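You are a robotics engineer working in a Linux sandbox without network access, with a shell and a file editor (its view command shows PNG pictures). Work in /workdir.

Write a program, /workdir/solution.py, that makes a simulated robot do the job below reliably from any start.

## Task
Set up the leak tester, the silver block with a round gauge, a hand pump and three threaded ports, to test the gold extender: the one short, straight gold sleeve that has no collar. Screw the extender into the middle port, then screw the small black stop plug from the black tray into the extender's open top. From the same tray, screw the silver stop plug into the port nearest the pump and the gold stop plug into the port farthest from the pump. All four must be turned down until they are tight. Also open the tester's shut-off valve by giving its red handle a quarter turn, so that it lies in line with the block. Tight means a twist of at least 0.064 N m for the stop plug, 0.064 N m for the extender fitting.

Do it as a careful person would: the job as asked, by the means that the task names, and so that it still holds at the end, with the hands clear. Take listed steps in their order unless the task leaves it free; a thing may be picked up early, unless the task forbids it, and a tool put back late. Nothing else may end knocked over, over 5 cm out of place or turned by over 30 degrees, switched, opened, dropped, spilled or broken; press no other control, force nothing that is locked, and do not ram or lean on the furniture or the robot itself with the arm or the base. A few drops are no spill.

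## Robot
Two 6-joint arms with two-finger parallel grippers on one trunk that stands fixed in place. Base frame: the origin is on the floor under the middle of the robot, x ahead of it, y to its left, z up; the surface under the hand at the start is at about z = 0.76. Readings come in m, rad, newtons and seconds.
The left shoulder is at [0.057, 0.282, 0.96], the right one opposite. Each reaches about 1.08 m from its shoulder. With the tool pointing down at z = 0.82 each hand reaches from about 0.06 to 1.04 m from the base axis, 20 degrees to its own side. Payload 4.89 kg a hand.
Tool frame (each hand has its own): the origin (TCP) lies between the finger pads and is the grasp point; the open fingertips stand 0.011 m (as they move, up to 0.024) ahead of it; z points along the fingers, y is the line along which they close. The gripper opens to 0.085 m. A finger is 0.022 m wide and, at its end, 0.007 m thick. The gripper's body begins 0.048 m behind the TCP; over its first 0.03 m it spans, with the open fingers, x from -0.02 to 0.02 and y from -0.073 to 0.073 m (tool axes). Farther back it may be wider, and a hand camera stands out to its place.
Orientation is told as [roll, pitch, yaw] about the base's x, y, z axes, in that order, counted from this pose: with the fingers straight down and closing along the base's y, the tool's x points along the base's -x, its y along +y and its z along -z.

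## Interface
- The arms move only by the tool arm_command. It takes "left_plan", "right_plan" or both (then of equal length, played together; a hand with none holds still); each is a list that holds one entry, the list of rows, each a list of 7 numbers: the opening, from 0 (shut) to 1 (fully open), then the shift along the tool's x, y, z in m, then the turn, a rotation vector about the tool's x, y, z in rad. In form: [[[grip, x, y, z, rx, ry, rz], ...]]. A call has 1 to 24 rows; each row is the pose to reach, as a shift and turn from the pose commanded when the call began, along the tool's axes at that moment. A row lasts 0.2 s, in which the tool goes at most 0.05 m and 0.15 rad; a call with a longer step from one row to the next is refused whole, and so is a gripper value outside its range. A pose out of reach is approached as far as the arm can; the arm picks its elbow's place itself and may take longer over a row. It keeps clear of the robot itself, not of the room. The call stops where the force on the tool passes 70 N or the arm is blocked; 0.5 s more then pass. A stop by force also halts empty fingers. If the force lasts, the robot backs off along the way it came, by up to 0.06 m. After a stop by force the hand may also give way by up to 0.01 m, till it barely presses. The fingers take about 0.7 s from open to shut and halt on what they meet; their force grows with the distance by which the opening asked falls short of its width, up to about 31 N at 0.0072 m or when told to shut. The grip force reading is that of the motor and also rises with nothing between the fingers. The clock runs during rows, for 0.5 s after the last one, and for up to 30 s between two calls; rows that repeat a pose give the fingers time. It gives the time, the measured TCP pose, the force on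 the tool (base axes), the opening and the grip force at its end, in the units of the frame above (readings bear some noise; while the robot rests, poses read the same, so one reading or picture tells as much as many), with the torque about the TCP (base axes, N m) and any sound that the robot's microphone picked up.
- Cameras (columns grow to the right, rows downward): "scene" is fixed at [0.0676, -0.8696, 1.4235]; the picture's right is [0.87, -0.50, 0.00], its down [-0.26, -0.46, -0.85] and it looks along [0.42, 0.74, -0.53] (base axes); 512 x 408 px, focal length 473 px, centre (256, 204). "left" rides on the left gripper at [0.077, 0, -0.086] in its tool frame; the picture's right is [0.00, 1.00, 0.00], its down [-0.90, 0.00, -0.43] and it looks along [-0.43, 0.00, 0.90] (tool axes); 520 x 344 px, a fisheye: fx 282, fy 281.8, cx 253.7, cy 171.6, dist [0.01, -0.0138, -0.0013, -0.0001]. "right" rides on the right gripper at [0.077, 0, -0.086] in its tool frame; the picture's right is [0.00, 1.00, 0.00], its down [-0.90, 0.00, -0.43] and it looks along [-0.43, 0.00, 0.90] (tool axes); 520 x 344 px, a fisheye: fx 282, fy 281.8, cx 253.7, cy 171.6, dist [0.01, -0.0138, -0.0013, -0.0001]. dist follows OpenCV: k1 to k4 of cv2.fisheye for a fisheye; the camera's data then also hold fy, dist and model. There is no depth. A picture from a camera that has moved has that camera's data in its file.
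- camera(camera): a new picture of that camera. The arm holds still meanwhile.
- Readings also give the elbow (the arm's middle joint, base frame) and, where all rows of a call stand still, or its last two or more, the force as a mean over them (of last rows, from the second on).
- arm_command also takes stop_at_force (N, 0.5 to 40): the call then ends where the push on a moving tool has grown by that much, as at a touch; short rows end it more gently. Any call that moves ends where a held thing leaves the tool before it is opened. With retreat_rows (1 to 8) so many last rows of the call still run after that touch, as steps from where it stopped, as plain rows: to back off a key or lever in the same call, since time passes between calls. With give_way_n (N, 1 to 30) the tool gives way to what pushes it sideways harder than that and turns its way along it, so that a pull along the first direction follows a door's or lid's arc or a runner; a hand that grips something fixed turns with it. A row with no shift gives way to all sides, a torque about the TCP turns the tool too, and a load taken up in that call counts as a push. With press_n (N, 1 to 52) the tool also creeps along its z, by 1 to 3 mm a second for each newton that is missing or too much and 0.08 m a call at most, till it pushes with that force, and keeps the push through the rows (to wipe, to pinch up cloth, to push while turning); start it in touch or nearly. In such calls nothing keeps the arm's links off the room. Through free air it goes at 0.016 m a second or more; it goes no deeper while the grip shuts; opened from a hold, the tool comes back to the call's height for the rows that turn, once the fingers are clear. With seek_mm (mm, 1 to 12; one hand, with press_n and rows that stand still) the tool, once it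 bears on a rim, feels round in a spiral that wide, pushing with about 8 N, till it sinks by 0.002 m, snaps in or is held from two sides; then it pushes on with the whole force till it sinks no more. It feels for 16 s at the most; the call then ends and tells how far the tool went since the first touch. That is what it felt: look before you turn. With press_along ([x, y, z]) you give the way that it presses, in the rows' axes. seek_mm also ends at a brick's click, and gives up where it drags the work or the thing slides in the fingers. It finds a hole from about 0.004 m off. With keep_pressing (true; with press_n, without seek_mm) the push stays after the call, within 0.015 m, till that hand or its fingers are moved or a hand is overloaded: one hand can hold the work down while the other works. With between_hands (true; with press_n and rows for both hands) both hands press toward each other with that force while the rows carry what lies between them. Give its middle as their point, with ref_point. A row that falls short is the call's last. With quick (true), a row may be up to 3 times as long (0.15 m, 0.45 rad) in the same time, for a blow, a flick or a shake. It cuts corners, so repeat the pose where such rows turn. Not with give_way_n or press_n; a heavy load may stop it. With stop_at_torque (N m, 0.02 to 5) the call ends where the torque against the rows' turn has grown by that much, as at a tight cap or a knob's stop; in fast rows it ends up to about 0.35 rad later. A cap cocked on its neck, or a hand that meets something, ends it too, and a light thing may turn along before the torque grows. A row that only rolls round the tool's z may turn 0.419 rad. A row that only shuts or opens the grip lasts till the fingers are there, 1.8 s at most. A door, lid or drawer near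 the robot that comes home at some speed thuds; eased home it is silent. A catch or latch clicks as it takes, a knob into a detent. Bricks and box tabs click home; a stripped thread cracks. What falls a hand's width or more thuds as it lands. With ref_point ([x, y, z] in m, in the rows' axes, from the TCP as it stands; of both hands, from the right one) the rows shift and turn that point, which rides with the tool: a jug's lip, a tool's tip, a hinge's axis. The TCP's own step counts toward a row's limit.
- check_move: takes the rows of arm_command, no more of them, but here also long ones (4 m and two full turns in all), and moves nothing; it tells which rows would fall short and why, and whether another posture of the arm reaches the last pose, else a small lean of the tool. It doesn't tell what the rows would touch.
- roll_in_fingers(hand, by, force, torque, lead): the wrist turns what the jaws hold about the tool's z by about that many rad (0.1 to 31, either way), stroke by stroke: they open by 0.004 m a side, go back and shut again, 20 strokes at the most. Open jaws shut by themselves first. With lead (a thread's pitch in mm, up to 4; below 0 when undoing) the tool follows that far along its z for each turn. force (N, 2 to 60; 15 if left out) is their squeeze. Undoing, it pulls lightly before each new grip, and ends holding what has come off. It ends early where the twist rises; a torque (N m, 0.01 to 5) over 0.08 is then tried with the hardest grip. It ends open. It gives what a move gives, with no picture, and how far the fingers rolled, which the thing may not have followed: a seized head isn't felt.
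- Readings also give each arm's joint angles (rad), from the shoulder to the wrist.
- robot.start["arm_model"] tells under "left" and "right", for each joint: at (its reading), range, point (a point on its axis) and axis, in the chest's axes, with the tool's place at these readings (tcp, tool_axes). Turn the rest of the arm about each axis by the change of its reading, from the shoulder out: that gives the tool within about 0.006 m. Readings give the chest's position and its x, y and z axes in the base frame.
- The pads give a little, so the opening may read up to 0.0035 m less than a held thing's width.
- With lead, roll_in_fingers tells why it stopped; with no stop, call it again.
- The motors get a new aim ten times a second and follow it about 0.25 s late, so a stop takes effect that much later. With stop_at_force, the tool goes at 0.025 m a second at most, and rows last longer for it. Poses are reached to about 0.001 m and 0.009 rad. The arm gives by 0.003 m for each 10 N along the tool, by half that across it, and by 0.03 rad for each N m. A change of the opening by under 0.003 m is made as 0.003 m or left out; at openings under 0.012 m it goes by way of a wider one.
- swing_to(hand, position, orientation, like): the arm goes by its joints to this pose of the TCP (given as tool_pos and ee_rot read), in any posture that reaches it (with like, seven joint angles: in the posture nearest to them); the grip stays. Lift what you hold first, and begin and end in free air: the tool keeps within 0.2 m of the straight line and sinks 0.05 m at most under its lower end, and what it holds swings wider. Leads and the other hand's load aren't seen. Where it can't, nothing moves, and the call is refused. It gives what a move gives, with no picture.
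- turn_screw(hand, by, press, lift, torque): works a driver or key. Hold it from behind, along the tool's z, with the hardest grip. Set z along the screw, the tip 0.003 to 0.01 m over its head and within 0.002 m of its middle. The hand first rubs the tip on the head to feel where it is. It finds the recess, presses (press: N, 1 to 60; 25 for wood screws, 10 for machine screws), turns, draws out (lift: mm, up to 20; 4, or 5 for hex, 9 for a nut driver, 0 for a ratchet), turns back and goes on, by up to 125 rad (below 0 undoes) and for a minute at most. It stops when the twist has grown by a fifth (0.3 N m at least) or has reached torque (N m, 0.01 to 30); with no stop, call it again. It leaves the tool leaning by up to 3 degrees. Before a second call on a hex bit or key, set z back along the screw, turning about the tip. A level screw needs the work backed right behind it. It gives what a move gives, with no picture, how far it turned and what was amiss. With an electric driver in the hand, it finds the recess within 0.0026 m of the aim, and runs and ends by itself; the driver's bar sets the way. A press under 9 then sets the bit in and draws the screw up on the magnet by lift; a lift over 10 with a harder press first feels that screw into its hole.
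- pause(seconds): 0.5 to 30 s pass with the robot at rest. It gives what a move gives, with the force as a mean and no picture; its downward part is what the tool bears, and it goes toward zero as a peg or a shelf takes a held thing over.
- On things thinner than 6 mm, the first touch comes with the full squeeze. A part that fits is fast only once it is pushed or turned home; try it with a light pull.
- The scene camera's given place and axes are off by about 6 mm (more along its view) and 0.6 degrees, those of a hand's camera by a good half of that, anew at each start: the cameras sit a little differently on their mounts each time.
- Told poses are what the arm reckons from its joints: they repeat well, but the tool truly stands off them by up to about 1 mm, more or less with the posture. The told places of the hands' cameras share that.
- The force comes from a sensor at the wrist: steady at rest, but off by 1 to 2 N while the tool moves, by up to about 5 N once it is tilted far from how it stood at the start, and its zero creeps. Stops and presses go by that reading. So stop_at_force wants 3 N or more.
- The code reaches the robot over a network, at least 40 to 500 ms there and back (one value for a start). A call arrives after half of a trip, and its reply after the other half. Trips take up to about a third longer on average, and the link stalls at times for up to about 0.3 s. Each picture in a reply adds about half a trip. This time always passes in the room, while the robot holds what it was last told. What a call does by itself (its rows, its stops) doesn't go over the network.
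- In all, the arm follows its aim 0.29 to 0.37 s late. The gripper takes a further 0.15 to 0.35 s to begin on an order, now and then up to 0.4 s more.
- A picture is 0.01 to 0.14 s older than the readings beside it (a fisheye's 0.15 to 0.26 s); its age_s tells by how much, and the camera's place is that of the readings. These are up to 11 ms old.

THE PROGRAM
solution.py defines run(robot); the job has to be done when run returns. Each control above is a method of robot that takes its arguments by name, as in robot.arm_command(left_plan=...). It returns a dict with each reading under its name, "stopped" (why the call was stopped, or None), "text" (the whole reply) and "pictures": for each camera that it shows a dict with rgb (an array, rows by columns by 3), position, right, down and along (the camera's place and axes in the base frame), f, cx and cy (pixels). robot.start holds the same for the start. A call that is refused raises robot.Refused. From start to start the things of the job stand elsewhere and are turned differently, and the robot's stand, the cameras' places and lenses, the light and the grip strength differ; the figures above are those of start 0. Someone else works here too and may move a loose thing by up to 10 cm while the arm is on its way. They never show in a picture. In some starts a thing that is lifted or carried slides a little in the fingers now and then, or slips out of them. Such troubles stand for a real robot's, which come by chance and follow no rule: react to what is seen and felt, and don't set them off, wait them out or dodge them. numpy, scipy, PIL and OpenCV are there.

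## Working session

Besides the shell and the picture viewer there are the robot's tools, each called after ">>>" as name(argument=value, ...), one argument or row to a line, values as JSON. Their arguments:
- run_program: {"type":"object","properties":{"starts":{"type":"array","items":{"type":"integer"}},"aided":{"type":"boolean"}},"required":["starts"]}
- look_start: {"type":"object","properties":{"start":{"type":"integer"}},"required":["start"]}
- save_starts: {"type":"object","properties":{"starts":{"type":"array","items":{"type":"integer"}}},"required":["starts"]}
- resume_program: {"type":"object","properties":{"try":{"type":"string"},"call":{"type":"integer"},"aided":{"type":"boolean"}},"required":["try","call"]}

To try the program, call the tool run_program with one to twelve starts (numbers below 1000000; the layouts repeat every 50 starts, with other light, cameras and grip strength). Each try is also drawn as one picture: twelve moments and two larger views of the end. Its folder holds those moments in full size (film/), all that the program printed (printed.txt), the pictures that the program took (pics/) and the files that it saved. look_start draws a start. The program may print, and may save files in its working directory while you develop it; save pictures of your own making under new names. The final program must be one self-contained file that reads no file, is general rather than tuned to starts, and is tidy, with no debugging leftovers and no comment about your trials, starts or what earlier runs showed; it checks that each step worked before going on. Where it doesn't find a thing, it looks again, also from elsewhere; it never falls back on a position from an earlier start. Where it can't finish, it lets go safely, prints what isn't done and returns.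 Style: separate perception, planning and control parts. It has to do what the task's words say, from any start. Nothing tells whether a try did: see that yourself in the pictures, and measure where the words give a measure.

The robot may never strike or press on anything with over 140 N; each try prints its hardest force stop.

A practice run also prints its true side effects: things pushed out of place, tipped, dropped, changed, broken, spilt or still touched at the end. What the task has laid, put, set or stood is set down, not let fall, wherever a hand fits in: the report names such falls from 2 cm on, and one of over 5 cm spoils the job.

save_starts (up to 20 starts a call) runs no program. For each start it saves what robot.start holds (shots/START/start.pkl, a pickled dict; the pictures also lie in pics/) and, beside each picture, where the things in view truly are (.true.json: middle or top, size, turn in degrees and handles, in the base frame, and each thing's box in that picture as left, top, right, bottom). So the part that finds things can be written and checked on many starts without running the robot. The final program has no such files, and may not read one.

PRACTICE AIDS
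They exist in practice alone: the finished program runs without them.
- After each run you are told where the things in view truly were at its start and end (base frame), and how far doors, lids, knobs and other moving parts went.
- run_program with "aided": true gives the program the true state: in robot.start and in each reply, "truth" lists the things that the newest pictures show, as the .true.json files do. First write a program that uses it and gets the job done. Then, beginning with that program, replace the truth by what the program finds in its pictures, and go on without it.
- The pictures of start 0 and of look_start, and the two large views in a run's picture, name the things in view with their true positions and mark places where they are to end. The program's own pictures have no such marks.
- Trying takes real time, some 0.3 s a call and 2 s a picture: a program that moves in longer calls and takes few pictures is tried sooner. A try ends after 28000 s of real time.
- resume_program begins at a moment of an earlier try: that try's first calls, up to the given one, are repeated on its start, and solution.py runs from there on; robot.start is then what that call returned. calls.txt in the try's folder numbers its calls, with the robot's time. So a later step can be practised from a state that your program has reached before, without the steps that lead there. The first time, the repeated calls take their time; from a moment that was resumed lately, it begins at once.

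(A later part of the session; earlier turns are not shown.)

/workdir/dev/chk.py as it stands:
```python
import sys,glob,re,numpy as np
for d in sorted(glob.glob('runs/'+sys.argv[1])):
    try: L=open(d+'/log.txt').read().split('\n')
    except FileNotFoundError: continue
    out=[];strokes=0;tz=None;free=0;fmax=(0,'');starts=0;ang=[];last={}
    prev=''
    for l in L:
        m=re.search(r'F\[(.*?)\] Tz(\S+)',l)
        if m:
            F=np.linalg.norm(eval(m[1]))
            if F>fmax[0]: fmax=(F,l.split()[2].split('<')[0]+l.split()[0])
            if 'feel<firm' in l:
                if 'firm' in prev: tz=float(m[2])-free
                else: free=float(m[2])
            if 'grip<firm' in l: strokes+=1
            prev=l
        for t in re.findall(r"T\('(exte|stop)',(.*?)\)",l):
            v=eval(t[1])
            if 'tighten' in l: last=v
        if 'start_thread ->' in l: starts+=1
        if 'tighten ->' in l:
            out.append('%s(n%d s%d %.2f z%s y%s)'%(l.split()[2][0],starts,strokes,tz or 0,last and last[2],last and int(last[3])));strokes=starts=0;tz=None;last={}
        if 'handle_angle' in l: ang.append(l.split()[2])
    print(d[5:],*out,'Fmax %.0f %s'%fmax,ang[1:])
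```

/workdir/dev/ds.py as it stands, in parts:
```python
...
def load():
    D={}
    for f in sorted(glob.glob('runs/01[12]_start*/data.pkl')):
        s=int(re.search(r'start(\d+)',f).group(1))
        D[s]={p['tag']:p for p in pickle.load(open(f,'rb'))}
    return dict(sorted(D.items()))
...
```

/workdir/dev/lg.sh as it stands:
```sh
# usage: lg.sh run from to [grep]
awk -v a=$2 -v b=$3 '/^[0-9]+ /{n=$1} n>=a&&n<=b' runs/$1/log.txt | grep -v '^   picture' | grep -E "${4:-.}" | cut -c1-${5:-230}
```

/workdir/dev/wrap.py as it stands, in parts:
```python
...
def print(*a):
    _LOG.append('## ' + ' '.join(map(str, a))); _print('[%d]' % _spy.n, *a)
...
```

>>> run_program(
  starts=[59,70,76,77,78,79],
  aided=true,
)

```text
start 59: the program ran to its end; ended at 1097 s after 575 calls; force stops 0; side effects: none; picture: runs/025_start59/film.png
truly, at the start (base frame, m): second test port middle [0.795, 0.155, 0.796], turned -90.0 degrees; extender fitting middle [0.807, -0.307, 0.77], turned 127.0 degrees; first test port middle [0.795, 0.201, 0.796], turned -90.0 degrees; third test port middle [0.795, 0.109, 0.796], turned -90.0 degrees; shut-off valve middle [0.833, 0.235, 0.809], turned to 90.0 degrees (shut 0.0, open 90.0); stop plug middle [0.647, 0.011, 0.769], turned -37.0 degrees; air pump plunger middle [0.833, 0.273, 0.92], slid to -0.0 (shut 0.0, open 0.05); stop plug middle [0.629, 0.07, 0.769], turned -72.0 degrees; plug tray middle [0.65, 0.05, 0.767], turned -90.0 degrees; stop plug middle [0.645, 0.09, 0.769], turned -9.0 degrees
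truly, at the end (base frame, m): second test port middle [0.795, 0.155, 0.796], turned -90.0 degrees; extender fitting middle [0.795, 0.155, 0.806], turned -157.0 degrees; first test port middle [0.795, 0.201, 0.796], turned -90.0 degrees; third test port middle [0.795, 0.109, 0.796], turned -90.0 degrees; shut-off valve middle [0.833, 0.235, 0.809], turned to -0.0 degrees (shut 0.0, open 90.0)
truly, parts that move: shut-off valve turns from 0 (shut) to 90 (open) degrees: 90 at the start, -0 to 90 on the way, -0 at the end; air pump plunger slides from 0 (shut) to 50 (open) mm: -0 at the start, -0 to -0 on the way, -0 at the end; vent button slides from 0 (shut) to 3 (open) mm: -0 at the start, -0 to -0 on the way, -0 at the end; elbow fitting swivel turns from 0 (shut) to 360 (open) degrees: -0 at the start, -0 to -0 on the way, -0 at the end; elbow fitting swivel turns from 0 (shut) to 360 (open) degrees: -0 at the start, -0 to -0 on the way, -0 at the end; elbow fitting swivel turns from 0 (shut) to 360 (open) degrees: -0 at the start, -0 to -0 on the way, -0 at the end; elbow fitting swivel turns from 0 (shut) to 360 (open) degrees: -0 at the start, -0 to -0 on the way, -0 at the end; elbow fitting swivel turns from 0 (shut) to 360 (open) degrees: 0 at the start, 0 to 0 on the way, 0 at the end
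[5] Done: find the leak tester.
[46] Trouble: the gold extender slipped out of the fingers.
[171] Done: screw the extender into the middle port.
[202] Trouble: the black stop plug slipped out of the fingers.
[338] Done: screw the black plug into the extender.
[353] Trouble: the silver stop plug slipped out of the fingers.
[474] Done: screw the silver plug in near the pump.
[489] Trouble: the gold stop plug slipped out of the fingers.
[561] Done: screw the gold plug in far from the pump.
[573] Done: open the shut-off valve.

start 70: the program ran to its end; ended at 1463 s after 752 calls; force stops 0; side effects: plug tray was pushed out of place; picture: runs/025_start70/film.png
truly, at the start (base frame, m): second test port middle [0.745, 0.105, 0.796], turned -90.0 degrees; extender fitting middle [0.733, -0.248, 0.77], turned -43.0 degrees; first test port middle [0.745, 0.151, 0.796], turned -90.0 degrees; third test port middle [0.745, 0.059, 0.796], turned -90.0 degrees; shut-off valve middle [0.783, 0.185, 0.809], turned to 90.0 degrees (shut 0.0, open 90.0); air pump plunger middle [0.783, 0.223, 0.92], slid to -0.0 (shut 0.0, open 0.05); stop plug middle [0.595, 0.04, 0.769], turned -9.0 degrees; stop plug middle [0.579, 0.02, 0.769], turned -72.0 degrees; elbow fitting swivel middle [0.766, -0.224, 0.769], turned to -0.0 degrees (shut 0.0, open 360.0); elbow fitting swivel middle [0.768, -0.244, 0.769], turned to -0.0 degrees (shut 0.0, open 360.0); elbow fitting swivel middle [0.766, -0.204, 0.769], turned to -0.0 degrees (shut 0.0, open 360.0); elbow fitting middle [0.781, -0.225, 0.769], turned -90.0 degrees; elbow fitting middle [0.783, -0.245, 0.769], turned -88.0 degrees; elbow fitting middle [0.781, -0.206, 0.769], turned -90.0 degrees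; poly bag middle [0.769, -0.168, 0.77], turned -90.0 degrees; poly bag middle [0.78, -0.118, 0.769], turned -90.0 degrees
truly, at the end (base frame, m): second test port middle [0.745, 0.105, 0.796], turned -90.0 degrees; extender fitting middle [0.745, 0.105, 0.806], turned 115.0 degrees; first test port middle [0.745, 0.151, 0.796], turned -90.0 degrees; third test port middle [0.745, 0.059, 0.796], turned -90.0 degrees; shut-off valve middle [0.783, 0.185, 0.809], turned to 90.0 degrees (shut 0.0, open 90.0)
truly, parts that move: shut-off valve turns from 0 (shut) to 90 (open) degrees: 90 at the start, 90 to 90 on the way, 90 at the end; air pump plunger slides from 0 (shut) to 50 (open) mm: -0 at the start, -0 to -0 on the way, -0 at the end; elbow fitting swivel turns from 0 (shut) to 360 (open) degrees: -0 at the start, -0 to -0 on the way, -0 at the end; elbow fitting swivel turns from 0 (shut) to 360 (open) degrees: -0 at the start, -0 to -0 on the way, -0 at the end; elbow fitting swivel turns from 0 (shut) to 360 (open) degrees: -0 at the start, -0 to -0 on the way, -0 at the end; vent button slides from 0 (shut) to 3 (open) mm: -0 at the start, -0 to -0 on the way, -0 at the end; elbow fitting swivel turns from 0 (shut) to 360 (open) degrees: -0 at the start, -0 to -0 on the way, -0 at the end; elbow fitting swivel turns from 0 (shut) to 360 (open) degrees: 0 at the start, 0 to 0 on the way, 0 at the end
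[5] Done: find the leak tester.
[45] Trouble: the gold extender slipped out of the fingers.
[100] Trouble: the left arm fell short of a pose.
[133] Trouble: the fingers missed the gold extender.
[243] Done: screw the extender into the middle port.
[258] Trouble: the silver stop plug slipped out of the fingers.
[274] Trouble: the black stop plug slipped out of the fingers.
[357] Done: screw the black plug into the extender.
[436] Done: screw the silver plug in near the pump.
[451] Trouble: the gold stop plug slipped out of the fingers.
[495] Trouble: the fingers missed the gold stop plug.
[557] Trouble: the fingers met something beside the gold stop plug.
[617] Trouble: the fingers met something beside the gold stop plug.
[683] Trouble: the fingers met something beside the gold stop plug.
[749] Trouble: the fingers met something beside the gold stop plug.
[749] Not done: screw the gold plug in far from the pump.
[749] Not done: open the shut-off valve.

start 76: the program ran to its end; ended at 1305 s after 621 calls; force stops 0; side effects: none; picture: runs/025_start76/film.png
truly, at the start (base frame, m): second test port middle [0.495, 0.105, 0.796], turned -90.0 degrees; extender fitting middle [0.467, -0.185, 0.77], turned -118.0 degrees; first test port middle [0.495, 0.151, 0.796], turned -90.0 degrees; third test port middle [0.495, 0.059, 0.796], turned -90.0 degrees; shut-off valve middle [0.533, 0.185, 0.809], turned to 90.0 degrees (shut 0.0, open 90.0); air pump plunger middle [0.533, 0.223, 0.92], slid to -0.0 (shut 0.0, open 0.05); poly bag middle [0.583, -0.123, 0.772], turned -90.0 degrees; poly bag middle [0.53, -0.118, 0.769], turned -90.0 degrees; poly bag middle [0.569, -0.164, 0.772], turned -91.0 degrees; poly bag middle [0.519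, -0.168, 0.77], turned -90.0 degrees; reservoir cap middle [0.73, 0.395, 0.946], turned -90.0 degrees; elbow fitting middle [0.569, -0.202, 0.77], turned -45.0 degrees; elbow fitting swivel middle [0.554, -0.202, 0.769], turned to -0.0 degrees (shut 0.0, open 360.0); elbow fitting middle [0.531, -0.206, 0.769], turned -90.0 degrees; elbow fitting swivel middle [0.516, -0.204, 0.769], turned to -0.0 degrees (shut 0.0, open 360.0); vent button middle [0.54, 0.057, 0.792], slid to -0.0 (shut 0.0, open 0.003)
truly, at the end (base frame, m): second test port middle [0.495, 0.105, 0.796], turned -90.0 degrees; extender fitting middle [0.495, 0.105, 0.806], turned -8.0 degrees; first test port middle [0.495, 0.151, 0.796], turned -90.0 degrees; third test port middle [0.495, 0.059, 0.796], turned -90.0 degrees; shut-off valve middle [0.533, 0.185, 0.809], turned to -0.0 degrees (shut 0.0, open 90.0); fitting collar middle [0.503, -0.493, 0.776], turned -90.0 degrees; zip bag middle [0.517, -0.592, 0.766], turned -91.0 degrees; barbed fitting middle [0.503, -0.493, 0.771], turned -90.0 degrees; fitting collar middle [0.495, -0.465, 0.774], turned -18.0 degrees; used elbow fitting swivel middle [0.503, 0.656, 0.773], turned to -0.0 degrees (shut 0.0, open 360.0); zip bag middle [0.556, -0.609, 0.77], turned -94.0 degrees; zip bag middle [0.537, -0.546, 0.764], turned -90.0 degrees; used elbow fitting middle [0.518, 0.657, 0.772], turned -84.0 degrees; zip bag middle [0.538, -0.63, 0.765], turned -90.0 degrees; fitting collar middle [0.52, -0.466, 0.774], turned 10.0 degrees; fitting collar middle [0.494, -0.437, 0.774], turned -16.0 degrees
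truly, parts that move: shut-off valve turns from 0 (shut) to 90 (open) degrees: 90 at the start, -0 to 90 on the way, -0 at the end; air pump plunger slides from 0 (shut) to 50 (open) mm: -0 at the start, -0 to -0 on the way, -0 at the end; elbow fitting swivel turns from 0 (shut) to 360 (open) degrees: -0 at the start, -0 to -0 on the way, -0 at the end; elbow fitting swivel turns from 0 (shut) to 360 (open) degrees: -0 at the start, -0 to -0 on the way, -0 at the end; vent button slides from 0 (shut) to 3 (open) mm: -0 at the start, -0 to -0 on the way, -0 at the end; used elbow fitting swivel turns from 0 (shut) to 360 (open) degrees: -0 at the start, -0 to -0 on the way, -0 at the end; elbow fitting swivel turns from 0 (shut) to 360 (open) degrees: -0 at the start, -0 to -0 on the way, -0 at the end; elbow fitting swivel turns from 0 (shut) to 360 (open) degrees: -0 at the start, -0 to -0 on the way, -0 at the end
[5] Done: find the leak tester.
[47] Trouble: the gold extender slipped out of the fingers.
[163] Done: screw the extender into the middle port.
[194] Trouble: the black stop plug slipped out of the fingers.
[332] Done: screw the black plug into the extender.
[349] Trouble: the silver stop plug slipped out of the fingers.
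[474] Done: screw the silver plug in near the pump.
[489] Trouble: the gold stop plug slipped out of the fingers.
[607] Done: screw the gold plug in far from the pump.
[619] Done: open the shut-off valve.

start 77: the program ran to its end; ended at 1060 s after 470 calls; force stops 0; side effects: none; picture: runs/025_start77/film.png
truly, at the start (base frame, m): second test port middle [0.545, 0.155, 0.796], turned -90.0 degrees; extender fitting middle [0.535, -0.16, 0.77], turned 73.0 degrees; first test port middle [0.545, 0.201, 0.796], turned -90.0 degrees; third test port middle [0.545, 0.109, 0.796], turned -90.0 degrees; shut-off valve middle [0.583, 0.235, 0.809], turned to 90.0 degrees (shut 0.0, open 90.0); reservoir cap middle [0.78, 0.445, 0.946], turned -90.0 degrees; air pump plunger middle [0.583, 0.273, 0.92], slid to -0.0 (shut 0.0, open 0.05); bottle cap middle [0.84, 0.33, 0.943], turned -80.0 degrees; radiator middle [0.575, 0.444, 0.778], turned -87.0 degrees; elbow fitting swivel middle [0.566, -0.154, 0.769], turned to -0.0 degrees (shut 0.0, open 360.0); elbow fitting swivel middle [0.566, -0.174, 0.769], turned to -0.0 degrees (shut 0.0, open 360.0); elbow fitting middle [0.581, -0.156, 0.769], turned -90.0 degrees; flow wheel middle [0.775, 0.545, 0.814], turned to 0.0 degrees (shut 0.0, open 360.0); poly bag middle [0.569, -0.118, 0.77], turned -90.0 degrees; elbow fitting middle [0.581, -0.175, 0.769], turned -90.0 degrees; elbow fitting swivel middle [0.568, -0.194, 0.769], turned to -0.0 degrees (shut 0.0, open 360.0)
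truly, at the end (base frame, m): second test port middle [0.545, 0.155, 0.796], turned -90.0 degrees; extender fitting middle [0.545, 0.155, 0.806], turned 23.0 degrees; first test port middle [0.545, 0.201, 0.796], turned -90.0 degrees; third test port middle [0.545, 0.109, 0.796], turned -90.0 degrees; shut-off valve middle [0.583, 0.235, 0.809], turned to -0.0 degrees (shut 0.0, open 90.0); zip bag middle [0.567, -0.542, 0.766], turned -91.0 degrees; zip bag middle [0.588, -0.58, 0.765], turned -90.0 degrees; fitting collar middle [0.553, -0.443, 0.776], turned -90.0 degrees; zip bag middle [0.606, -0.559, 0.77], turned -94.0 degrees; zip bag middle [0.583, -0.606, 0.764], turned -90.0 degrees; zip bag middle [0.587, -0.496, 0.764], turned -90.0 degrees; barbed fitting middle [0.553, -0.443, 0.771], turned -90.0 degrees; used elbow fitting swivel middle [0.553, 0.706, 0.773], turned to -0.0 degrees (shut 0.0, open 360.0); zip bag middle [0.607, -0.542, 0.766], turned -90.0 degrees; fitting collar middle [0.545, -0.415, 0.774], turned -18.0 degrees; radiator middle [0.575, 0.444, 0.778], turned -87.0 degrees
truly, parts that move: shut-off valve turns from 0 (shut) to 90 (open) degrees: 90 at the start, -0 to 90 on the way, -0 at the end; air pump plunger slides from 0 (shut) to 50 (open) mm: -0 at the start, -0 to -0 on the way, -0 at the end; elbow fitting swivel turns from 0 (shut) to 360 (open) degrees: -0 at the start, -0 to -0 on the way, -0 at the end; elbow fitting swivel turns from 0 (shut) to 360 (open) degrees: -0 at the start, -0 to -0 on the way, -0 at the end; flow wheel turns from 0 (shut) to 360 (open) degrees: 0 at the start, 0 to 0 on the way, 0 at the end; elbow fitting swivel turns from 0 (shut) to 360 (open) degrees: -0 at the start, -0 to -0 on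 the way, -0 at the end; vent button slides from 0 (shut) to 3 (open) mm: -0 at the start, -0 to -0 on the way, -0 at the end; used elbow fitting swivel turns from 0 (shut) to 360 (open) degrees: -0 at the start, -0 to -0 on the way, -0 at the end
[5] Done: find the leak tester.
[47] Trouble: the gold extender slipped out of the fingers.
[158] Done: screw the extender into the middle port.
[173] Trouble: the silver stop plug slipped out of the fingers.
[189] Trouble: the black stop plug slipped out of the fingers.
[281] Done: screw the black plug into the extender.
[362] Done: screw the silver plug in near the pump.
[377] Trouble: the gold stop plug slipped out of the fingers.
[456] Done: screw the gold plug in far from the pump.
[468] Done: open the shut-off valve.

start 78: the program ran to its end; ended at 1237 s after 685 calls; force stops 0; side effects: none; picture: runs/025_start78/film.png
truly, at the start (base frame, m): second test port middle [0.495, 0.155, 0.796], turned -90.0 degrees; extender fitting middle [0.455, -0.121, 0.77], turned -40.0 degrees; first test port middle [0.495, 0.201, 0.796], turned -90.0 degrees; third test port middle [0.495, 0.109, 0.796], turned -90.0 degrees; shut-off valve middle [0.533, 0.235, 0.809], turned to 90.0 degrees (shut 0.0, open 90.0); reservoir cap middle [0.73, 0.445, 0.946], turned -90.0 degrees; air pump plunger middle [0.533, 0.273, 0.92], slid to -0.0 (shut 0.0, open 0.05); poly bag middle [0.583, -0.073, 0.772], turned -90.0 degrees; radiator middle [0.525, 0.444, 0.778], turned -87.0 degrees; bottle cap middle [0.79, 0.33, 0.943], turned -80.0 degrees; flow wheel middle [0.725, 0.545, 0.814], turned to 0.0 degrees (shut 0.0, open 360.0); poly bag middle [0.569, -0.114, 0.772], turned -91.0 degrees;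 poly bag middle [0.53, -0.068, 0.769], turned -90.0 degrees; poly bag middle [0.519, -0.118, 0.77], turned -90.0 degrees; vent button middle [0.54, 0.107, 0.792], slid to -0.0 (shut 0.0, open 0.003); elbow fitting middle [0.569, -0.152, 0.77], turned -45.0 degrees
truly, at the end (base frame, m): second test port middle [0.495, 0.155, 0.796], turned -90.0 degrees; extender fitting middle [0.495, 0.155, 0.806], turned -159.0 degrees; first test port middle [0.495, 0.201, 0.796], turned -90.0 degrees; third test port middle [0.495, 0.109, 0.796], turned -90.0 degrees; shut-off valve middle [0.533, 0.235, 0.809], turned to -0.0 degrees (shut 0.0, open 90.0); zip bag middle [0.517, -0.542, 0.766], turned -91.0 degrees; zip bag middle [0.538, -0.58, 0.765], turned -90.0 degrees; zip bag middle [0.556, -0.559, 0.77], turned -94.0 degrees; zip bag middle [0.533, -0.606, 0.764], turned -90.0 degrees; fitting collar middle [0.503, -0.443, 0.776], turned -90.0 degrees; zip bag middle [0.537, -0.496, 0.764], turned -90.0 degrees; zip bag middle [0.557, -0.542, 0.766], turned -90.0 degrees; barbed fitting middle [0.503, -0.443, 0.771], turned -90.0 degrees; radiator middle [0.525, 0.444, 0.778], turned -87.0 degrees; used elbow fitting swivel middle [0.503, 0.706, 0.773], turned to -0.0 degrees (shut 0.0, open 360.0); fitting collar middle [0.495, -0.415, 0.774], turned -18.0 degrees
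truly, parts that move: shut-off valve turns from 0 (shut) to 90 (open) degrees: 90 at the start, -0 to 90 on the way, -0 at the end; air pump plunger slides from 0 (shut) to 50 (open) mm: -0 at the start, -0 to -0 on the way, -0 at the end; flow wheel turns from 0 (shut) to 360 (open) degrees: 0 at the start, 0 to 0 on the way, 0 at the end; vent button slides from 0 (shut) to 3 (open) mm: -0 at the start, -0 to -0 on the way, -0 at the end; used elbow fitting swivel turns from 0 (shut) to 360 (open) degrees: -0 at the start, -0 to -0 on the way, -0 at the end; elbow fitting swivel turns from 0 (shut) to 360 (open) degrees: -0 at the start, -0 to -0 on the way, -0 at the end; elbow fitting swivel turns from 0 (shut) to 360 (open) degrees: -0 at the start, -0 to -0 on the way, -0 at the end; elbow fitting swivel turns from 0 (shut) to 360 (open) degrees: -0 at the start, -0 to -0 on the way, -0 at the end
[5] Done: find the leak tester.
[47] Trouble: the gold extender slipped out of the fingers.
[169] Done: screw the extender into the middle port.
[184] Trouble: the silver stop plug slipped out of the fingers.
[200] Trouble: the black stop plug slipped out of the fingers.
[302] Done: screw the black plug into the extender.
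[514] Done: screw the silver plug in near the pump.
[529] Trouble: the gold stop plug slipped out of the fingers.
[671] Done: screw the gold plug in far from the pump.
[683] Done: open the shut-off valve.

start 79: the program ran to its end; ended at 1674 s after 754 calls; force stops 0; side effects: none; picture: runs/025_start79/film.png
truly, at the start (base frame, m): second test port middle [0.495, 0.155, 0.796], turned -90.0 degrees; extender fitting middle [0.665, -0.269, 0.77], turned 80.0 degrees; first test port middle [0.495, 0.201, 0.796], turned -90.0 degrees; third test port middle [0.495, 0.109, 0.796], turned -90.0 degrees; shut-off valve middle [0.533, 0.235, 0.809], turned to 90.0 degrees (shut 0.0, open 90.0); reservoir cap middle [0.73, 0.445, 0.946], turned -90.0 degrees; air pump plunger middle [0.533, 0.273, 0.92], slid to -0.0 (shut 0.0, open 0.05); bottle cap middle [0.79, 0.33, 0.943], turned -80.0 degrees; radiator middle [0.525, 0.445, 0.778], turned -87.0 degrees; bottle cap middle [0.77, 0.235, 0.943], turned -102.0 degrees; flow wheel middle [0.725, 0.545, 0.814], turned to 0.0 degrees (shut 0.0, open 360.0); funnel middle [0.655, 0.295, 0.822], turned -90.0 degrees; elbow fitting middle [0.57, -0.152, 0.77], turned -45.0 degrees; elbow fitting swivel middle [0.554, -0.152, 0.769], turned to -0.0 degrees (shut 0.0, open 360.0); elbow fitting middle [0.57, -0.171, 0.77], turned -67.0 degrees; elbow fitting middle [0.531, -0.155, 0.769], turned -90.0 degrees
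truly, at the end (base frame, m): second test port middle [0.495, 0.155, 0.796], turned -90.0 degrees; extender fitting middle [0.495, 0.155, 0.806], turned -6.0 degrees; first test port middle [0.495, 0.201, 0.796], turned -90.0 degrees; third test port middle [0.495, 0.109, 0.796], turned -90.0 degrees; shut-off valve middle [0.533, 0.235, 0.809], turned to -0.0 degrees (shut 0.0, open 90.0); zip bag middle [0.517, -0.542, 0.766], turned -91.0 degrees; zip bag middle [0.538, -0.58, 0.765], turned -90.0 degrees; zip bag middle [0.556, -0.559, 0.77], turned -94.0 degrees; zip bag middle [0.534, -0.606, 0.764], turned -90.0 degrees; fitting collar middle [0.503, -0.443, 0.776], turned -90.0 degrees; zip bag middle [0.537, -0.496, 0.764], turned -90.0 degrees; zip bag middle [0.557, -0.541, 0.766], turned -90.0 degrees; barbed fitting middle [0.503, -0.443, 0.771], turned -90.0 degrees; radiator middle [0.525, 0.445, 0.778], turned -87.0 degrees; used elbow fitting swivel middle [0.503, 0.706, 0.773], turned to -0.0 degrees (shut 0.0, open 360.0); fitting collar middle [0.495, -0.415, 0.774], turned -18.0 degrees
truly, parts that move: shut-off valve turns from 0 (shut) to 90 (open) degrees: 90 at the start, -0 to 90 on the way, -0 at the end; air pump plunger slides from 0 (shut) to 50 (open) mm: -0 at the start, -0 to -0 on the way, -0 at the end; flow wheel turns from 0 (shut) to 360 (open) degrees: 0 at the start, 0 to 0 on the way, 0 at the end; elbow fitting swivel turns from 0 (shut) to 360 (open) degrees: -0 at the start, -0 to -0 on the way, -0 at the end; vent button slides from 0 (shut) to 3 (open) mm: -0 at the start, -0 to -0 on the way, -0 at the end; used elbow fitting swivel turns from 0 (shut) to 360 (open) degrees: -0 at the start, -0 to -0 on the way,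 -0 at the end; elbow fitting swivel turns from 0 (shut) to 360 (open) degrees: -0 at the start, -0 to -0 on the way, -0 at the end; elbow fitting swivel turns from 0 (shut) to 360 (open) degrees: -0 at the start, -0 to -0 on the way, -0 at the end
[5] Done: find the leak tester.
[45] Trouble: the gold extender slipped out of the fingers.
[242] Done: screw the extender into the middle port.
[257] Trouble: the silver stop plug slipped out of the fingers.
[273] Trouble: the black stop plug slipped out of the fingers.
[466] Done: screw the black plug into the extender.
[568] Done: screw the silver plug in near the pump.
[583] Trouble: the gold stop plug slipped out of the fingers.
[740] Done: screw the gold plug in far from the pump.
[752] Done: open the shut-off valve.
```

```bash
cd /workdir; python3 dev/chk.py '025*'; cat dev/rec.py; python3 dev/rec.py '025_start70' 44 140 | cut -c1-200 | head -70
```

```text
025_start59 T(n1 s3 0.14 z0.806 y-157) T(n1 s3 0.13 z0.817 y174) T(n1 s3 0.19 z0.802 y-102) T(n1 s3 0.18 z0.802 y111) Fmax 7 probe568 ['0.0873']
025_start70 T(n1 s3 0.17 z0.807 y115) T(n1 s3 0.13 z0.817 y38) T(n1 s3 0.13 z0.802 y-63) Fmax 7 nudge202 []
025_start76 T(n1 s3 0.24 z0.806 y-8) T(n1 s3 0.17 z0.817 y1) T(n1 s3 0.13 z0.802 y113) T(n1 s3 0.13 z0.802 y-121) Fmax 9 nudge116 ['0.0']
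025_start77 T(n1 s3 0.19 z0.806 y23) T(n1 s3 0.13 z0.817 y50) T(n1 s3 0.14 z0.802 y-68) T(n1 s3 0.16 z0.802 y57) Fmax 10 probe463 ['0.0349']
025_start78 T(n1 s3 0.13 z0.806 y-159) T(n1 s5 0.15 z0.817 y60) T(n1 s7 0.14 z0.802 y-151) T(n1 s6 0.21 z0.802 y-36) Fmax 10 probe678 ['0.0524']
025_start79 T(n1 s4 0.13 z0.806 y-6) T(n1 s8 0.16 z0.817 y148) T(n1 s6 0.15 z0.802 y-38) T(n1 s7 0.15 z0.802 y-126) Fmax 8 nudge181 ['0.0349']
import sys,re,glob
# compact story of the recoveries: rec.py run [from to]
for f in sorted(glob.glob('runs/%s/log.txt'%sys.argv[1])):
    a,b=(int(sys.argv[2]),int(sys.argv[3])) if len(sys.argv)>2 else (0,9999)
    out=[f.split('/')[1]];n=0;on=False;last=None;T=[]
    for l in open(f):
        m=re.match(r'(\d+) (\w) (\S+)',l)
        if m: n=int(m[1])
        if not a<=n<=b: continue
        if l.startswith('## Tr'): on=True; out.append('\n [%d] %s'%(n,l[16:56].strip()))
        if l.startswith('## Done'): on=False
        if not on and a==0: continue
        if 'start_thread ->' in l: out.append('thread:'+l.split()[2])
        if 'find_pose' in l:
            s,p=eval(l.split('->')[1].rsplit('(',1)[0]); out.append('P%d(%.2f %.0f,%.0f f%.0f t%.0f h%.0f)'%(n,s,p['xy'][0]*1e3,p['xy'][1]*1e3,p['floor']*1e3-760,p['tilt']*57.3,p['heading']*57.3) if s>.33 else 'p')
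        if 'has_its_colour -> False' in l: out.append('nocol')
        if m and m[3].startswith(('grip<pinch','grip<grasp')): out.append('%s:w%s'%(m[3].split('<')[-1],re.search(r' w0\.0?(\d*)',l)[1]))
        if m and m[3].startswith(('grip<pinch','grip<grasp','move<rise<set_down','move<rise<tip_up','grip<tip_up','move<_bad','grip<_bad','probe<grasp')):
            for t in re.findall(r" T(\(.*?\))",l):
                t=eval(t); out.append('{%s %.0f,%.0f,%.0f t%s}'%(t[0][0],t[1]*1e3,t[2]*1e3,t[3]*1e3-760,t[5]))
    print(*out)
025_start70 
 [45] gold extender slipped out of the fingers P55(0.68 707,-156 f0 t90 h20) lay_out:w168 {e 709,-156,8 t90} P90(0.76 586,-147 f0 t90 h90) lay_out:w168 {e 585,-149,8 t89} 
 [100] left arm fell short of a pose. P119(0.67 586,-148 f0 t90 h140) p lay_out:w lay_out:w281 
 [133] fingers missed the gold extender.
```

```bash
cd /workdir && python3 dev/rec.py '025_start70' 449 620 | cut -c1-200 | head -70
```

```text
025_start70 {p 599,0,7 t0} {s 578,52,9 t0} 
 [451] gold stop plug slipped out of the finger P464(0.85 578,54 f4 t0 h0) lay_out:w204 {s 579,51,9 t0} {p 599,-2,7 t0} P485(0.58 577,148 f0 t0 h0) pick:w199 {s 576,146,9 t1} {p 595,92,7 t0} pick:w24 
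 [495] fingers missed the gold stop plug. p P514(0.33 563,101 f0 t90 h180) nocol p p p 
 [557] fingers met something beside the gold st p p p p p 
 [617] fingers met something beside the gold st
```

```bash
cd /workdir && sh dev/lg.sh 025_start70 56 135 "" 215 | grep -v " look<" | grep -v "travel<park" | grep -v "travel<survey" | sed 's/ F\[[^]]*\] Tz[^ ]*//' | cut -c1-190
```

```text
   choose_spot -> [0.5848, -0.151, 0.76] (0.0s)
   plan_stray_grasp -> [[0.7071, -0.1561, 0.76], 0.3491, 0.028] (0.0s)
59 R move<travel<lay_out t104.5 p[0.7069,-0.1565,0.8745] r[0.0,-0.003,0.349] w0.0283 f0.1 
60 R probe<lay_out<recover t110.0 p[0.7068,-0.1563,0.7857] r[0.0,-0.002,0.349] w0.0283 f0.1 
61 R probe<lay_out<recover t110.9 p[0.7069,-0.1563,0.7858] r[0.0,-0.003,0.349] w0.0283 f0.0 
62 R grip<pinch<lay_out t112.4 p[0.7068,-0.1563,0.7857] r[0.0,-0.002,0.349] w0.0168 f22.1  T('exte',0.709,-0.156,0.768,-69.0,90)
63 R move<rise<lay_out t114.2 p[0.7071,-0.1562,0.8157] r[0.0,-0.002,0.349] w0.0168 f22.4  T('exte',0.709,-0.156,0.799,-69.0,90)
64 R move<travel<lay_out t116.5 p[0.5848,-0.1508,0.8154] r[0.0,-0.002,0.349] w0.0168 f22.2  T('exte',0.586,-0.15,0.798,-69.0,90)
65 R move<lay_out<recover t119.8 p[0.585,-0.1508,0.7936] r[0.0,0.0,1.566] w0.0163 f22.6  T('exte',0.585,-0.155,0.77,39.0,61)
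66 R probe<touch_down<set_down t120.9 p[0.585,-0.1509,0.7934] r[0.002,0.0,1.566] w0.0163 f22.4 stopped in row 2 (right hand): the force on the tool changed by as much as was asked; the comma
67 R feel<check_load<probe t122.0 p[0.585,-0.1508,0.7934] r[0.0,0.0,1.566] w0.0163 f22.8 
68 R nudge<ease_off<touch_down t123.4 p[0.585,-0.1508,0.7934] r[0.0,0.0,1.566] w0.0163 f23.3 
69 R grip<set_down<lay_out t125.1 p[0.585,-0.1511,0.7942] r[0.0,0.0,1.566] w0.024 f0.0  T('exte',0.585,-0.149,0.769,0.0,90)
70 R move<rise<set_down t127.0 p[0.5847,-0.1508,0.819] r[0.0,0.0,1.566] w0.024 f0.0 
   choose_spot -> [0.5829, 0.2931, 0.76] (0.0s)
75 L move<travel<look_at t138.5 p[0.5819,0.2928,0.9098] r[-0.002,0.0,0.0] w0.0852 f0.2 
77 L move<travel<look_at t140.6 p[0.582,0.2429,0.8393] r[-0.002,0.0,0.0] w0.0852 f0.1 
79 L move<travel<look_at t144.1 p[0.5825,0.2928,0.8395] r[-0.002,-0.003,-1.499] w0.0852 f0.1 
81 L move<travel<look_at t147.6 p[0.5826,0.343,0.8398] r[0.0,0.0,0.0] w0.0852 f0.0 
83 L move<travel<look_at t151.1 p[0.5823,0.2927,0.8396] r[0.0,0.0,1.502] w0.0852 f0.0 
   fit_mount -> [0.0034, -0.0006, -0.0036, -0.007, -0.0014, 0.0066] (1.8s)
85 L move<travel<look_at t156.8 p[0.5843,-0.1515,0.8252] r[0.0,0.004,1.002] w0.0852 f0.1 
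87 L move<travel<look_at t159.8 p[0.5846,-0.1514,0.8248] r[-0.002,0.003,-0.002] w0.0852 f0.0 
89 L move<travel<look_at t162.8 p[0.5847,-0.1516,0.8252] r[-0.002,-0.002,-1.002] w0.0852 f0.0 
   find_pose -> [0.7605, {'part': 'gold extender', 'xy': [0.5856, -0.1474], 'floor': 0.76, 'tilt': 1.5708, 'heading': 1.5708}] (0.6s)
   has_its_colour -> True (0.0s)
   plan_stray_grasp -> [[0.5856, -0.1474, 0.76], 1.5708, 0.028] (0.0s)
91 L move<rise<travel t165.2 p[0.5844,-0.1512,0.875] r[-0.002,-0.002,-1.002] w0.0852 f0.1 
92 L move<travel<lay_out t170.1 p[0.5857,-0.1472,0.8752] r[0.0,-0.003,1.571] w0.0283 f0.1 
93 L probe<lay_out<recover t175.7 p[0.5855,-0.1472,0.7855] r[0.0,-0.003,1.571] w0.0283 f0.0 
94 L probe<lay_out<recover t176.7 p[0.5855,-0.1472,0.7857] r[0.0,-0.003,1.571] w0.0283 f0.0 
95 L grip<pinch<lay_out t178.2 p[0.5855,-0.1472,0.7855] r[0.0,-0.003,1.571] w0.0168 f22.6  T('exte',0.585,-0.149,0.768,1.0,89)
96 L move<rise<lay_out t180.0 p[0.5855,-0.1471,0.8156] r[0.0,-0.003,1.571] w0.0168 f22.9  T('exte',0.585,-0.149,0.799,1.0,90)
97 L move<travel<lay_out t181.5 p[0.5843,-0.1512,0.8152] r[0.0,-0.003,1.571] w0.0168 f22.4  T('exte',0.584,-0.153,0.798,1.0,89)
98 L move<lay_out<recover t183.6 p[0.5853,-0.1501,0.8159] r[0.0,-0.004,2.409] w0.0168 f22.5 left hand out of reach,approached as far as the arm can: row 7 (row 7: joint 6 at its end (1 is at
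99 L move<lay_out<recover t184.9 p[0.5851,-0.1503,0.8047] r[0.0,-0.004,2.409] w0.0168 f23.0  T('exte',0.585,-0.152,0.788,49.0,90)
100 L move<lay_out<recover t185.9 p[0.5859,-0.1492,0.8046] r[0.0,-0.004,2.409] w0.0168 f22.4 left hand out of reach,approached as far as the arm can: row 1 (row 1: joint 6 at its end (1 is a
## Trouble: the left arm fell short of a pose.
101 L nudge<is_held_down<let_go t187.2 p[0.5859,-0.1493,0.8077] r[0.0,-0.004,2.409] w0.0168 f22.9  T('exte',0.586,-0.151,0.791,49.0,90)
102 L probe<touch_down<set_down t188.9 p[0.586,-0.1491,0.7967] r[0.005,0.004,2.409] w0.0168 f22.5  T('exte',0.586,-0.151,0.78,48.0,90)
103 L probe<touch_down<set_down t191.8 p[0.5858,-0.149,0.7909] r[0.005,0.004,2.409] w0.0168 f23.0  T('exte',0.586,-0.151,0.774,48.0,90)
104 L grip<set_down<let_go t193.2 p[0.5859,-0.149,0.7909] r[0.005,0.004,2.409] w0.0235 f0.0  T('exte',0.585,-0.15,0.769,47.0,90)
105 L move<rise<set_down t195.1 p[0.5858,-0.149,0.8151] r[0.005,0.004,2.409] w0.024 f0.0 
106 L move<rise<let_go t196.6 p[0.5859,-0.1489,0.8751] r[0.005,0.004,2.409] w0.024 f0.1 
   resting_places -> [[0.5857, -0.1496, 0.76]] (0.0s)
   resting_places -> [[0.7015, -0.1418, 0.76]] (0.0s)
113 L move<travel<look_at t219.6 p[0.5855,-0.1498,0.8759] r[0.003,0.004,0.997] w0.0852 f0.2 
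114 L move<travel<look_at t220.7 p[0.5854,-0.1499,0.8756] r[0.003,0.004,0.997] w0.0852 f0.1 
116 L move<travel<look_at t223.8 p[0.5854,-0.15,0.8756] r[0.002,0.005,0.002] w0.0852 f0.0 
118 L move<travel<look_at t226.9 p[0.585,-0.1497,0.8754] r[-0.005,-0.002,-1.0] w0.0852 f0.2 
   find_pose -> [0.6664, {'part': 'gold extender', 'xy': [0.5861, -0.148], 'floor': 0.76, 'tilt': 1.5708, 'heading': 2.4435}] (0.6s)
   has_its_colour -> True (0.0s)
120 L move<travel<look_at t232.1 p[0.7012,-0.1414,0.8752] r[0.002,0.001,1.0] w0.0852 f0.0 
122 L move<travel<look_at t235.2 p[0.7012,-0.1419,0.8748] r[0.0,0.0,-0.002] w0.0852 f0.0 
124 L move<travel<look_at t238.1 p[0.7014,-0.1418,0.8751] r[-0.003,0.0,-0.998] w0.0852 f0.1 
   find_pose -> [0.0762, {'part': 'gold extender', 'xy': [0.6931, -0.1302], 'floor': 0.76, 'tilt': 1.5708, 'heading': 4.8869}] (0.6s)
   choose_spot -> [0.5234, -0.206, 0.76] (0.0s)
   plan_stray_grasp -> [[0.5861, -0.148, 0.76], -0.6981, 0.028] (0.0s)
129 L move<travel<lay_out t246.6 p[0.5859,-0.1478,0.8752] r[0.0,-0.006,-0.698] w0.0283 f0.0 
130 L probe<lay_out<recover t252.1 p[0.5863,-0.1478,0.7848] r[0.0,-0.006,-0.698] w0.0283 f0.1  T('exte',0.532,-0.149,0.769,163.0,90)
131 L probe<lay_out<recover t253.1 p[0.5863,-0.1478,0.785] r[0.0,-0.006,-0.698] w0.0283 f0.1 
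132 L grip<pinch<lay_out t254.4 p[0.5863,-0.1478,0.785] r[0.0,-0.006,-0.698] w0.0 f16.4 
133 L grip<pinch<lay_out t255.9 p[0.5863,-0.1478,0.785] r[0.0,-0.006,-0.698] w0.0281 f0.0 
## Trouble: the fingers missed the gold extender.
134 L move<rise<let_go t257.6 p[0.5858,-0.1481,0.8749] r[0.0,-0.006,-0.698] w0.0281 f0.1 
```

```bash
cd /workdir && cat dev/x_drag.py; sh dev/lg.sh 025_start70 464 474 "" 215 | sed 's/ Tz[^ ]*//' | cut -c1-200; sh dev/lg.sh 017_start13 336 346 "" 230 | sed 's/ Tz[^ ]*//' | cut -c1-220; python3 - <<'EOF'
import json,glob
for f in glob.glob('shots/0/pics/*left*.true.json')+glob.glob('shots/0/pics/*scene*.true.json'):
    t=json.load(open(f)); t=t if isinstance(t,list) else t.get('things',t)
    for x in t:
        if x['name'] in('stop plug','plug tray'): print({k:v for k,v in x.items() if k!='box'})
EOF
```

```text
def run(robot):
    job = Job(robot); arm = job.left
    def plug(near):
        return min((t for t in arm.reply['truth'] if t['name'] == 'stop plug'), key=lambda t: apart(t['centre'], near))
    def state(tag, near):
        t = plug(near); _print(tag, arm.reading('tool_pos'), arm.reading('width'), t['centre'], t['tilt'], [t['centre'] for t in arm.reply['truth'] if t['name'] == 'plug tray'])
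        return np.array(t['centre'])
    arm.look(); arm.feel()
    c, way = [.325, .053], np.array([.6, -.8, 0])
    t = plug(c); p = np.append(t['centre'][:2], t['foot_top_z'][1])
    arm.travel(None, p + .003 * way + (FINGERTIP + .02) * UP, pointing_down(np.arctan(way[1] / way[0])), 0.0)
    arm.probe(p + .003 * way + (FINGERTIP - .006) * UP, step=.001); arm.nudge(np.append(arm.place[:2], arm.reading('tool_pos')[2] - .001))
    arm.play(arm.path([arm.place + .014 * way], arm.axes, None, .0015))
    arm.rise(arm.place[2] + .02); c = state('free', c)
    for c, way in ((c, np.array([.707, -.707, 0])), ([.347, -.038], np.array([.707, .707, 0]))):
      for aside in (.0185, .017, .0155):
        t = plug(c); p = np.append(t['centre'][:2], TRAY_FLOOR + .0105 + FINGERTIP) + aside * way
        arm.travel(None, p + .02 * UP, pointing_down(np.arctan(way[1] / way[0])), 0.0)
        _print(aside, arm.probe(p + .002 * UP, p - .0015 * UP + .0005 * way, p - .003 * UP + .0035 * way, p - .0055 * UP + .006 * way, step=.001)); state(' in', c)
        arm.rise(arm.place[2] + .02); state(' free', c)
        if plug(c)['tilt'] > 40: break
464 L look<look_at<inspect
   find_pose -> [0.8537, {'part': 'gold stop plug', 'xy': [0.5777, 0.0538], 'floor': 0.764, 'tilt': 0.0, 'heading': 0.0}] (1.1s)
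   has_its_colour -> True (0.0s)
   plan_grasp -> [0.0, -0.0001] (0.0s)
465 L move<travel<survey t935.7 p[0.5762,0.0508,1.0101] r[-0.002,-0.004,-1.004] F[-0.4,0.1,0.2] w0.0852 f0.1 
466 L move<travel<survey t938.7 p[0.5847,0.0537,1.01] r[0.0,-0.003,0.002] F[-0.7,-0.1,0.1] w0.0852 f0.0 
467 L look<survey<bare_spot
   choose_spot -> [0.5746, 0.1498, 0.76] (0.0s)
   plan_stray_grasp -> [[0.5777, 0.0538, 0.764], 0.0, 0.024] (0.1s)
468 L move<travel<lay_out t941.0 p[0.578,0.0539,0.8746] r[0.002,-0.001,0.002] F[0.2,0.6,0.0] w0.0245 f0.1 
469 L probe<lay_out<recover t946.6 p[0.5784,0.054,0.7895] r[0.002,-0.001,0.002] F[-0.1,0.1,0.7] w0.0245 f0.0 
470 L grip<pinch<lay_out t952.3 p[0.5784,0.054,0.7896] r[0.002,-0.001,0.002] F[-0.1,0.3,0.8] w0.0204 f22.7  T('stop',0.579,0.051,0.769,-27.0,0) T('plug',0.599,-0.002,0.767,-90.0,0)
471 L move<rise<lay_out t954.0 p[0.5784,0.054,0.8152] r[0.002,-0.001,0.002] F[0.0,0.5,-0.6] w0.0199 f22.5  T('stop',0.579,0.051,0.795,-28.0,0) T('plug',0.599,-0.002,0.793,-90.0,0)
472 L move<travel<lay_out t956.0 p[0.5747,0.1501,0.815] r[0.002,-0.001,0.002] F[-0.2,-0.2,0.0] w0.0199 f23.0  T('stop',0.576,0.148,0.795,-29.0,0) T('plug',0.596,0.094,0.793,-90.0,0)
473 L move<lay_out<recover t957.7 p[0.5747,0.15,0.7939] r[0.002,-0.001,0.002] F[0.2,0.6,-0.1] w0.0199 f22.9  T('stop',0.576,0.148,0.774,-29.0,0) T('plug',0.596,0.094,0.772,-90.0,0)
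474 L probe<touch_down<set_down t959.1 p[0.5747,0.15,0.7894] r[0.002,-0.001,0.002] F[-0.6,0.0,0.7] w0.0199 f22.7 stopped in row 4 (left hand): the force on the tool changed by as much as was asked; th
336 L move<travel<look_at t734.1 p[0.3253,0.0528,0.8749] r[-0.002,0.0,0.0] F[-1.0,0.1,0.6] w0.0852 f0.0 
337 L look<look_at<inspect
338 L move<travel<look_at t737.5 p[0.3253,0.0527,0.875] r[-0.001,-0.002,-0.998] F[-0.5,-0.3,0.7] w0.0852 f0.0 
339 L look<look_at<inspect
   find_pose -> [0.7224, {'part': 'silver stop plug', 'xy': [0.3251, 0.0527], 'floor': 0.764, 'tilt': 0.0, 'heading': 0.0}] (1.2s)
   has_its_colour -> True (0.0s)
340 L move<travel<look_at t742.4 p[0.4844,0.1052,0.8752] r[0.002,-0.002,0.0] F[-0.9,-0.4,0.2] w0.0852 f0.0 
341 L look<look_at<sight_tester
   measure_tester -> ('Frame', [0.4945, 0.1051], -0.003) (0.0s)
   plan_grasp -> [0.0, 0.0003] (0.0s)
342 L move<travel<pick t745.6 p[0.3251,0.0526,0.8135] r[0.0,-0.004,0.0] F[-0.2,-0.1,0.4] w0.0236 f0.1 
343 L look<pick<fetch_stray
   pinpoint -> [0.3253, 0.0527, 0.775] (0.0s)
344 L move<grasp<pick t747.6 p[0.3252,0.0526,0.8136] r[0.0,-0.004,0.0] F[-0.3,0.0,0.7] w0.0236 f0.0 
345 L probe<grasp<pick t750.0 p[0.3255,0.0525,0.7981] r[0.0,-0.002,0.0] F[-0.2,0.1,1.0] w0.0236 f0.3 stopped in row 8 (left hand): the force on the tool changed by as much as was asked; the commanded pose now lies on the
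346 L move<rise<grasp t751.8 p[0.3251,0.0525,0.8129] r[0.0,-0.004,0.0] F[-0.7,-0.2,0.0] w0.0236 f0.1 
## Trouble: the fingers met something beside the silver stop plug.
```

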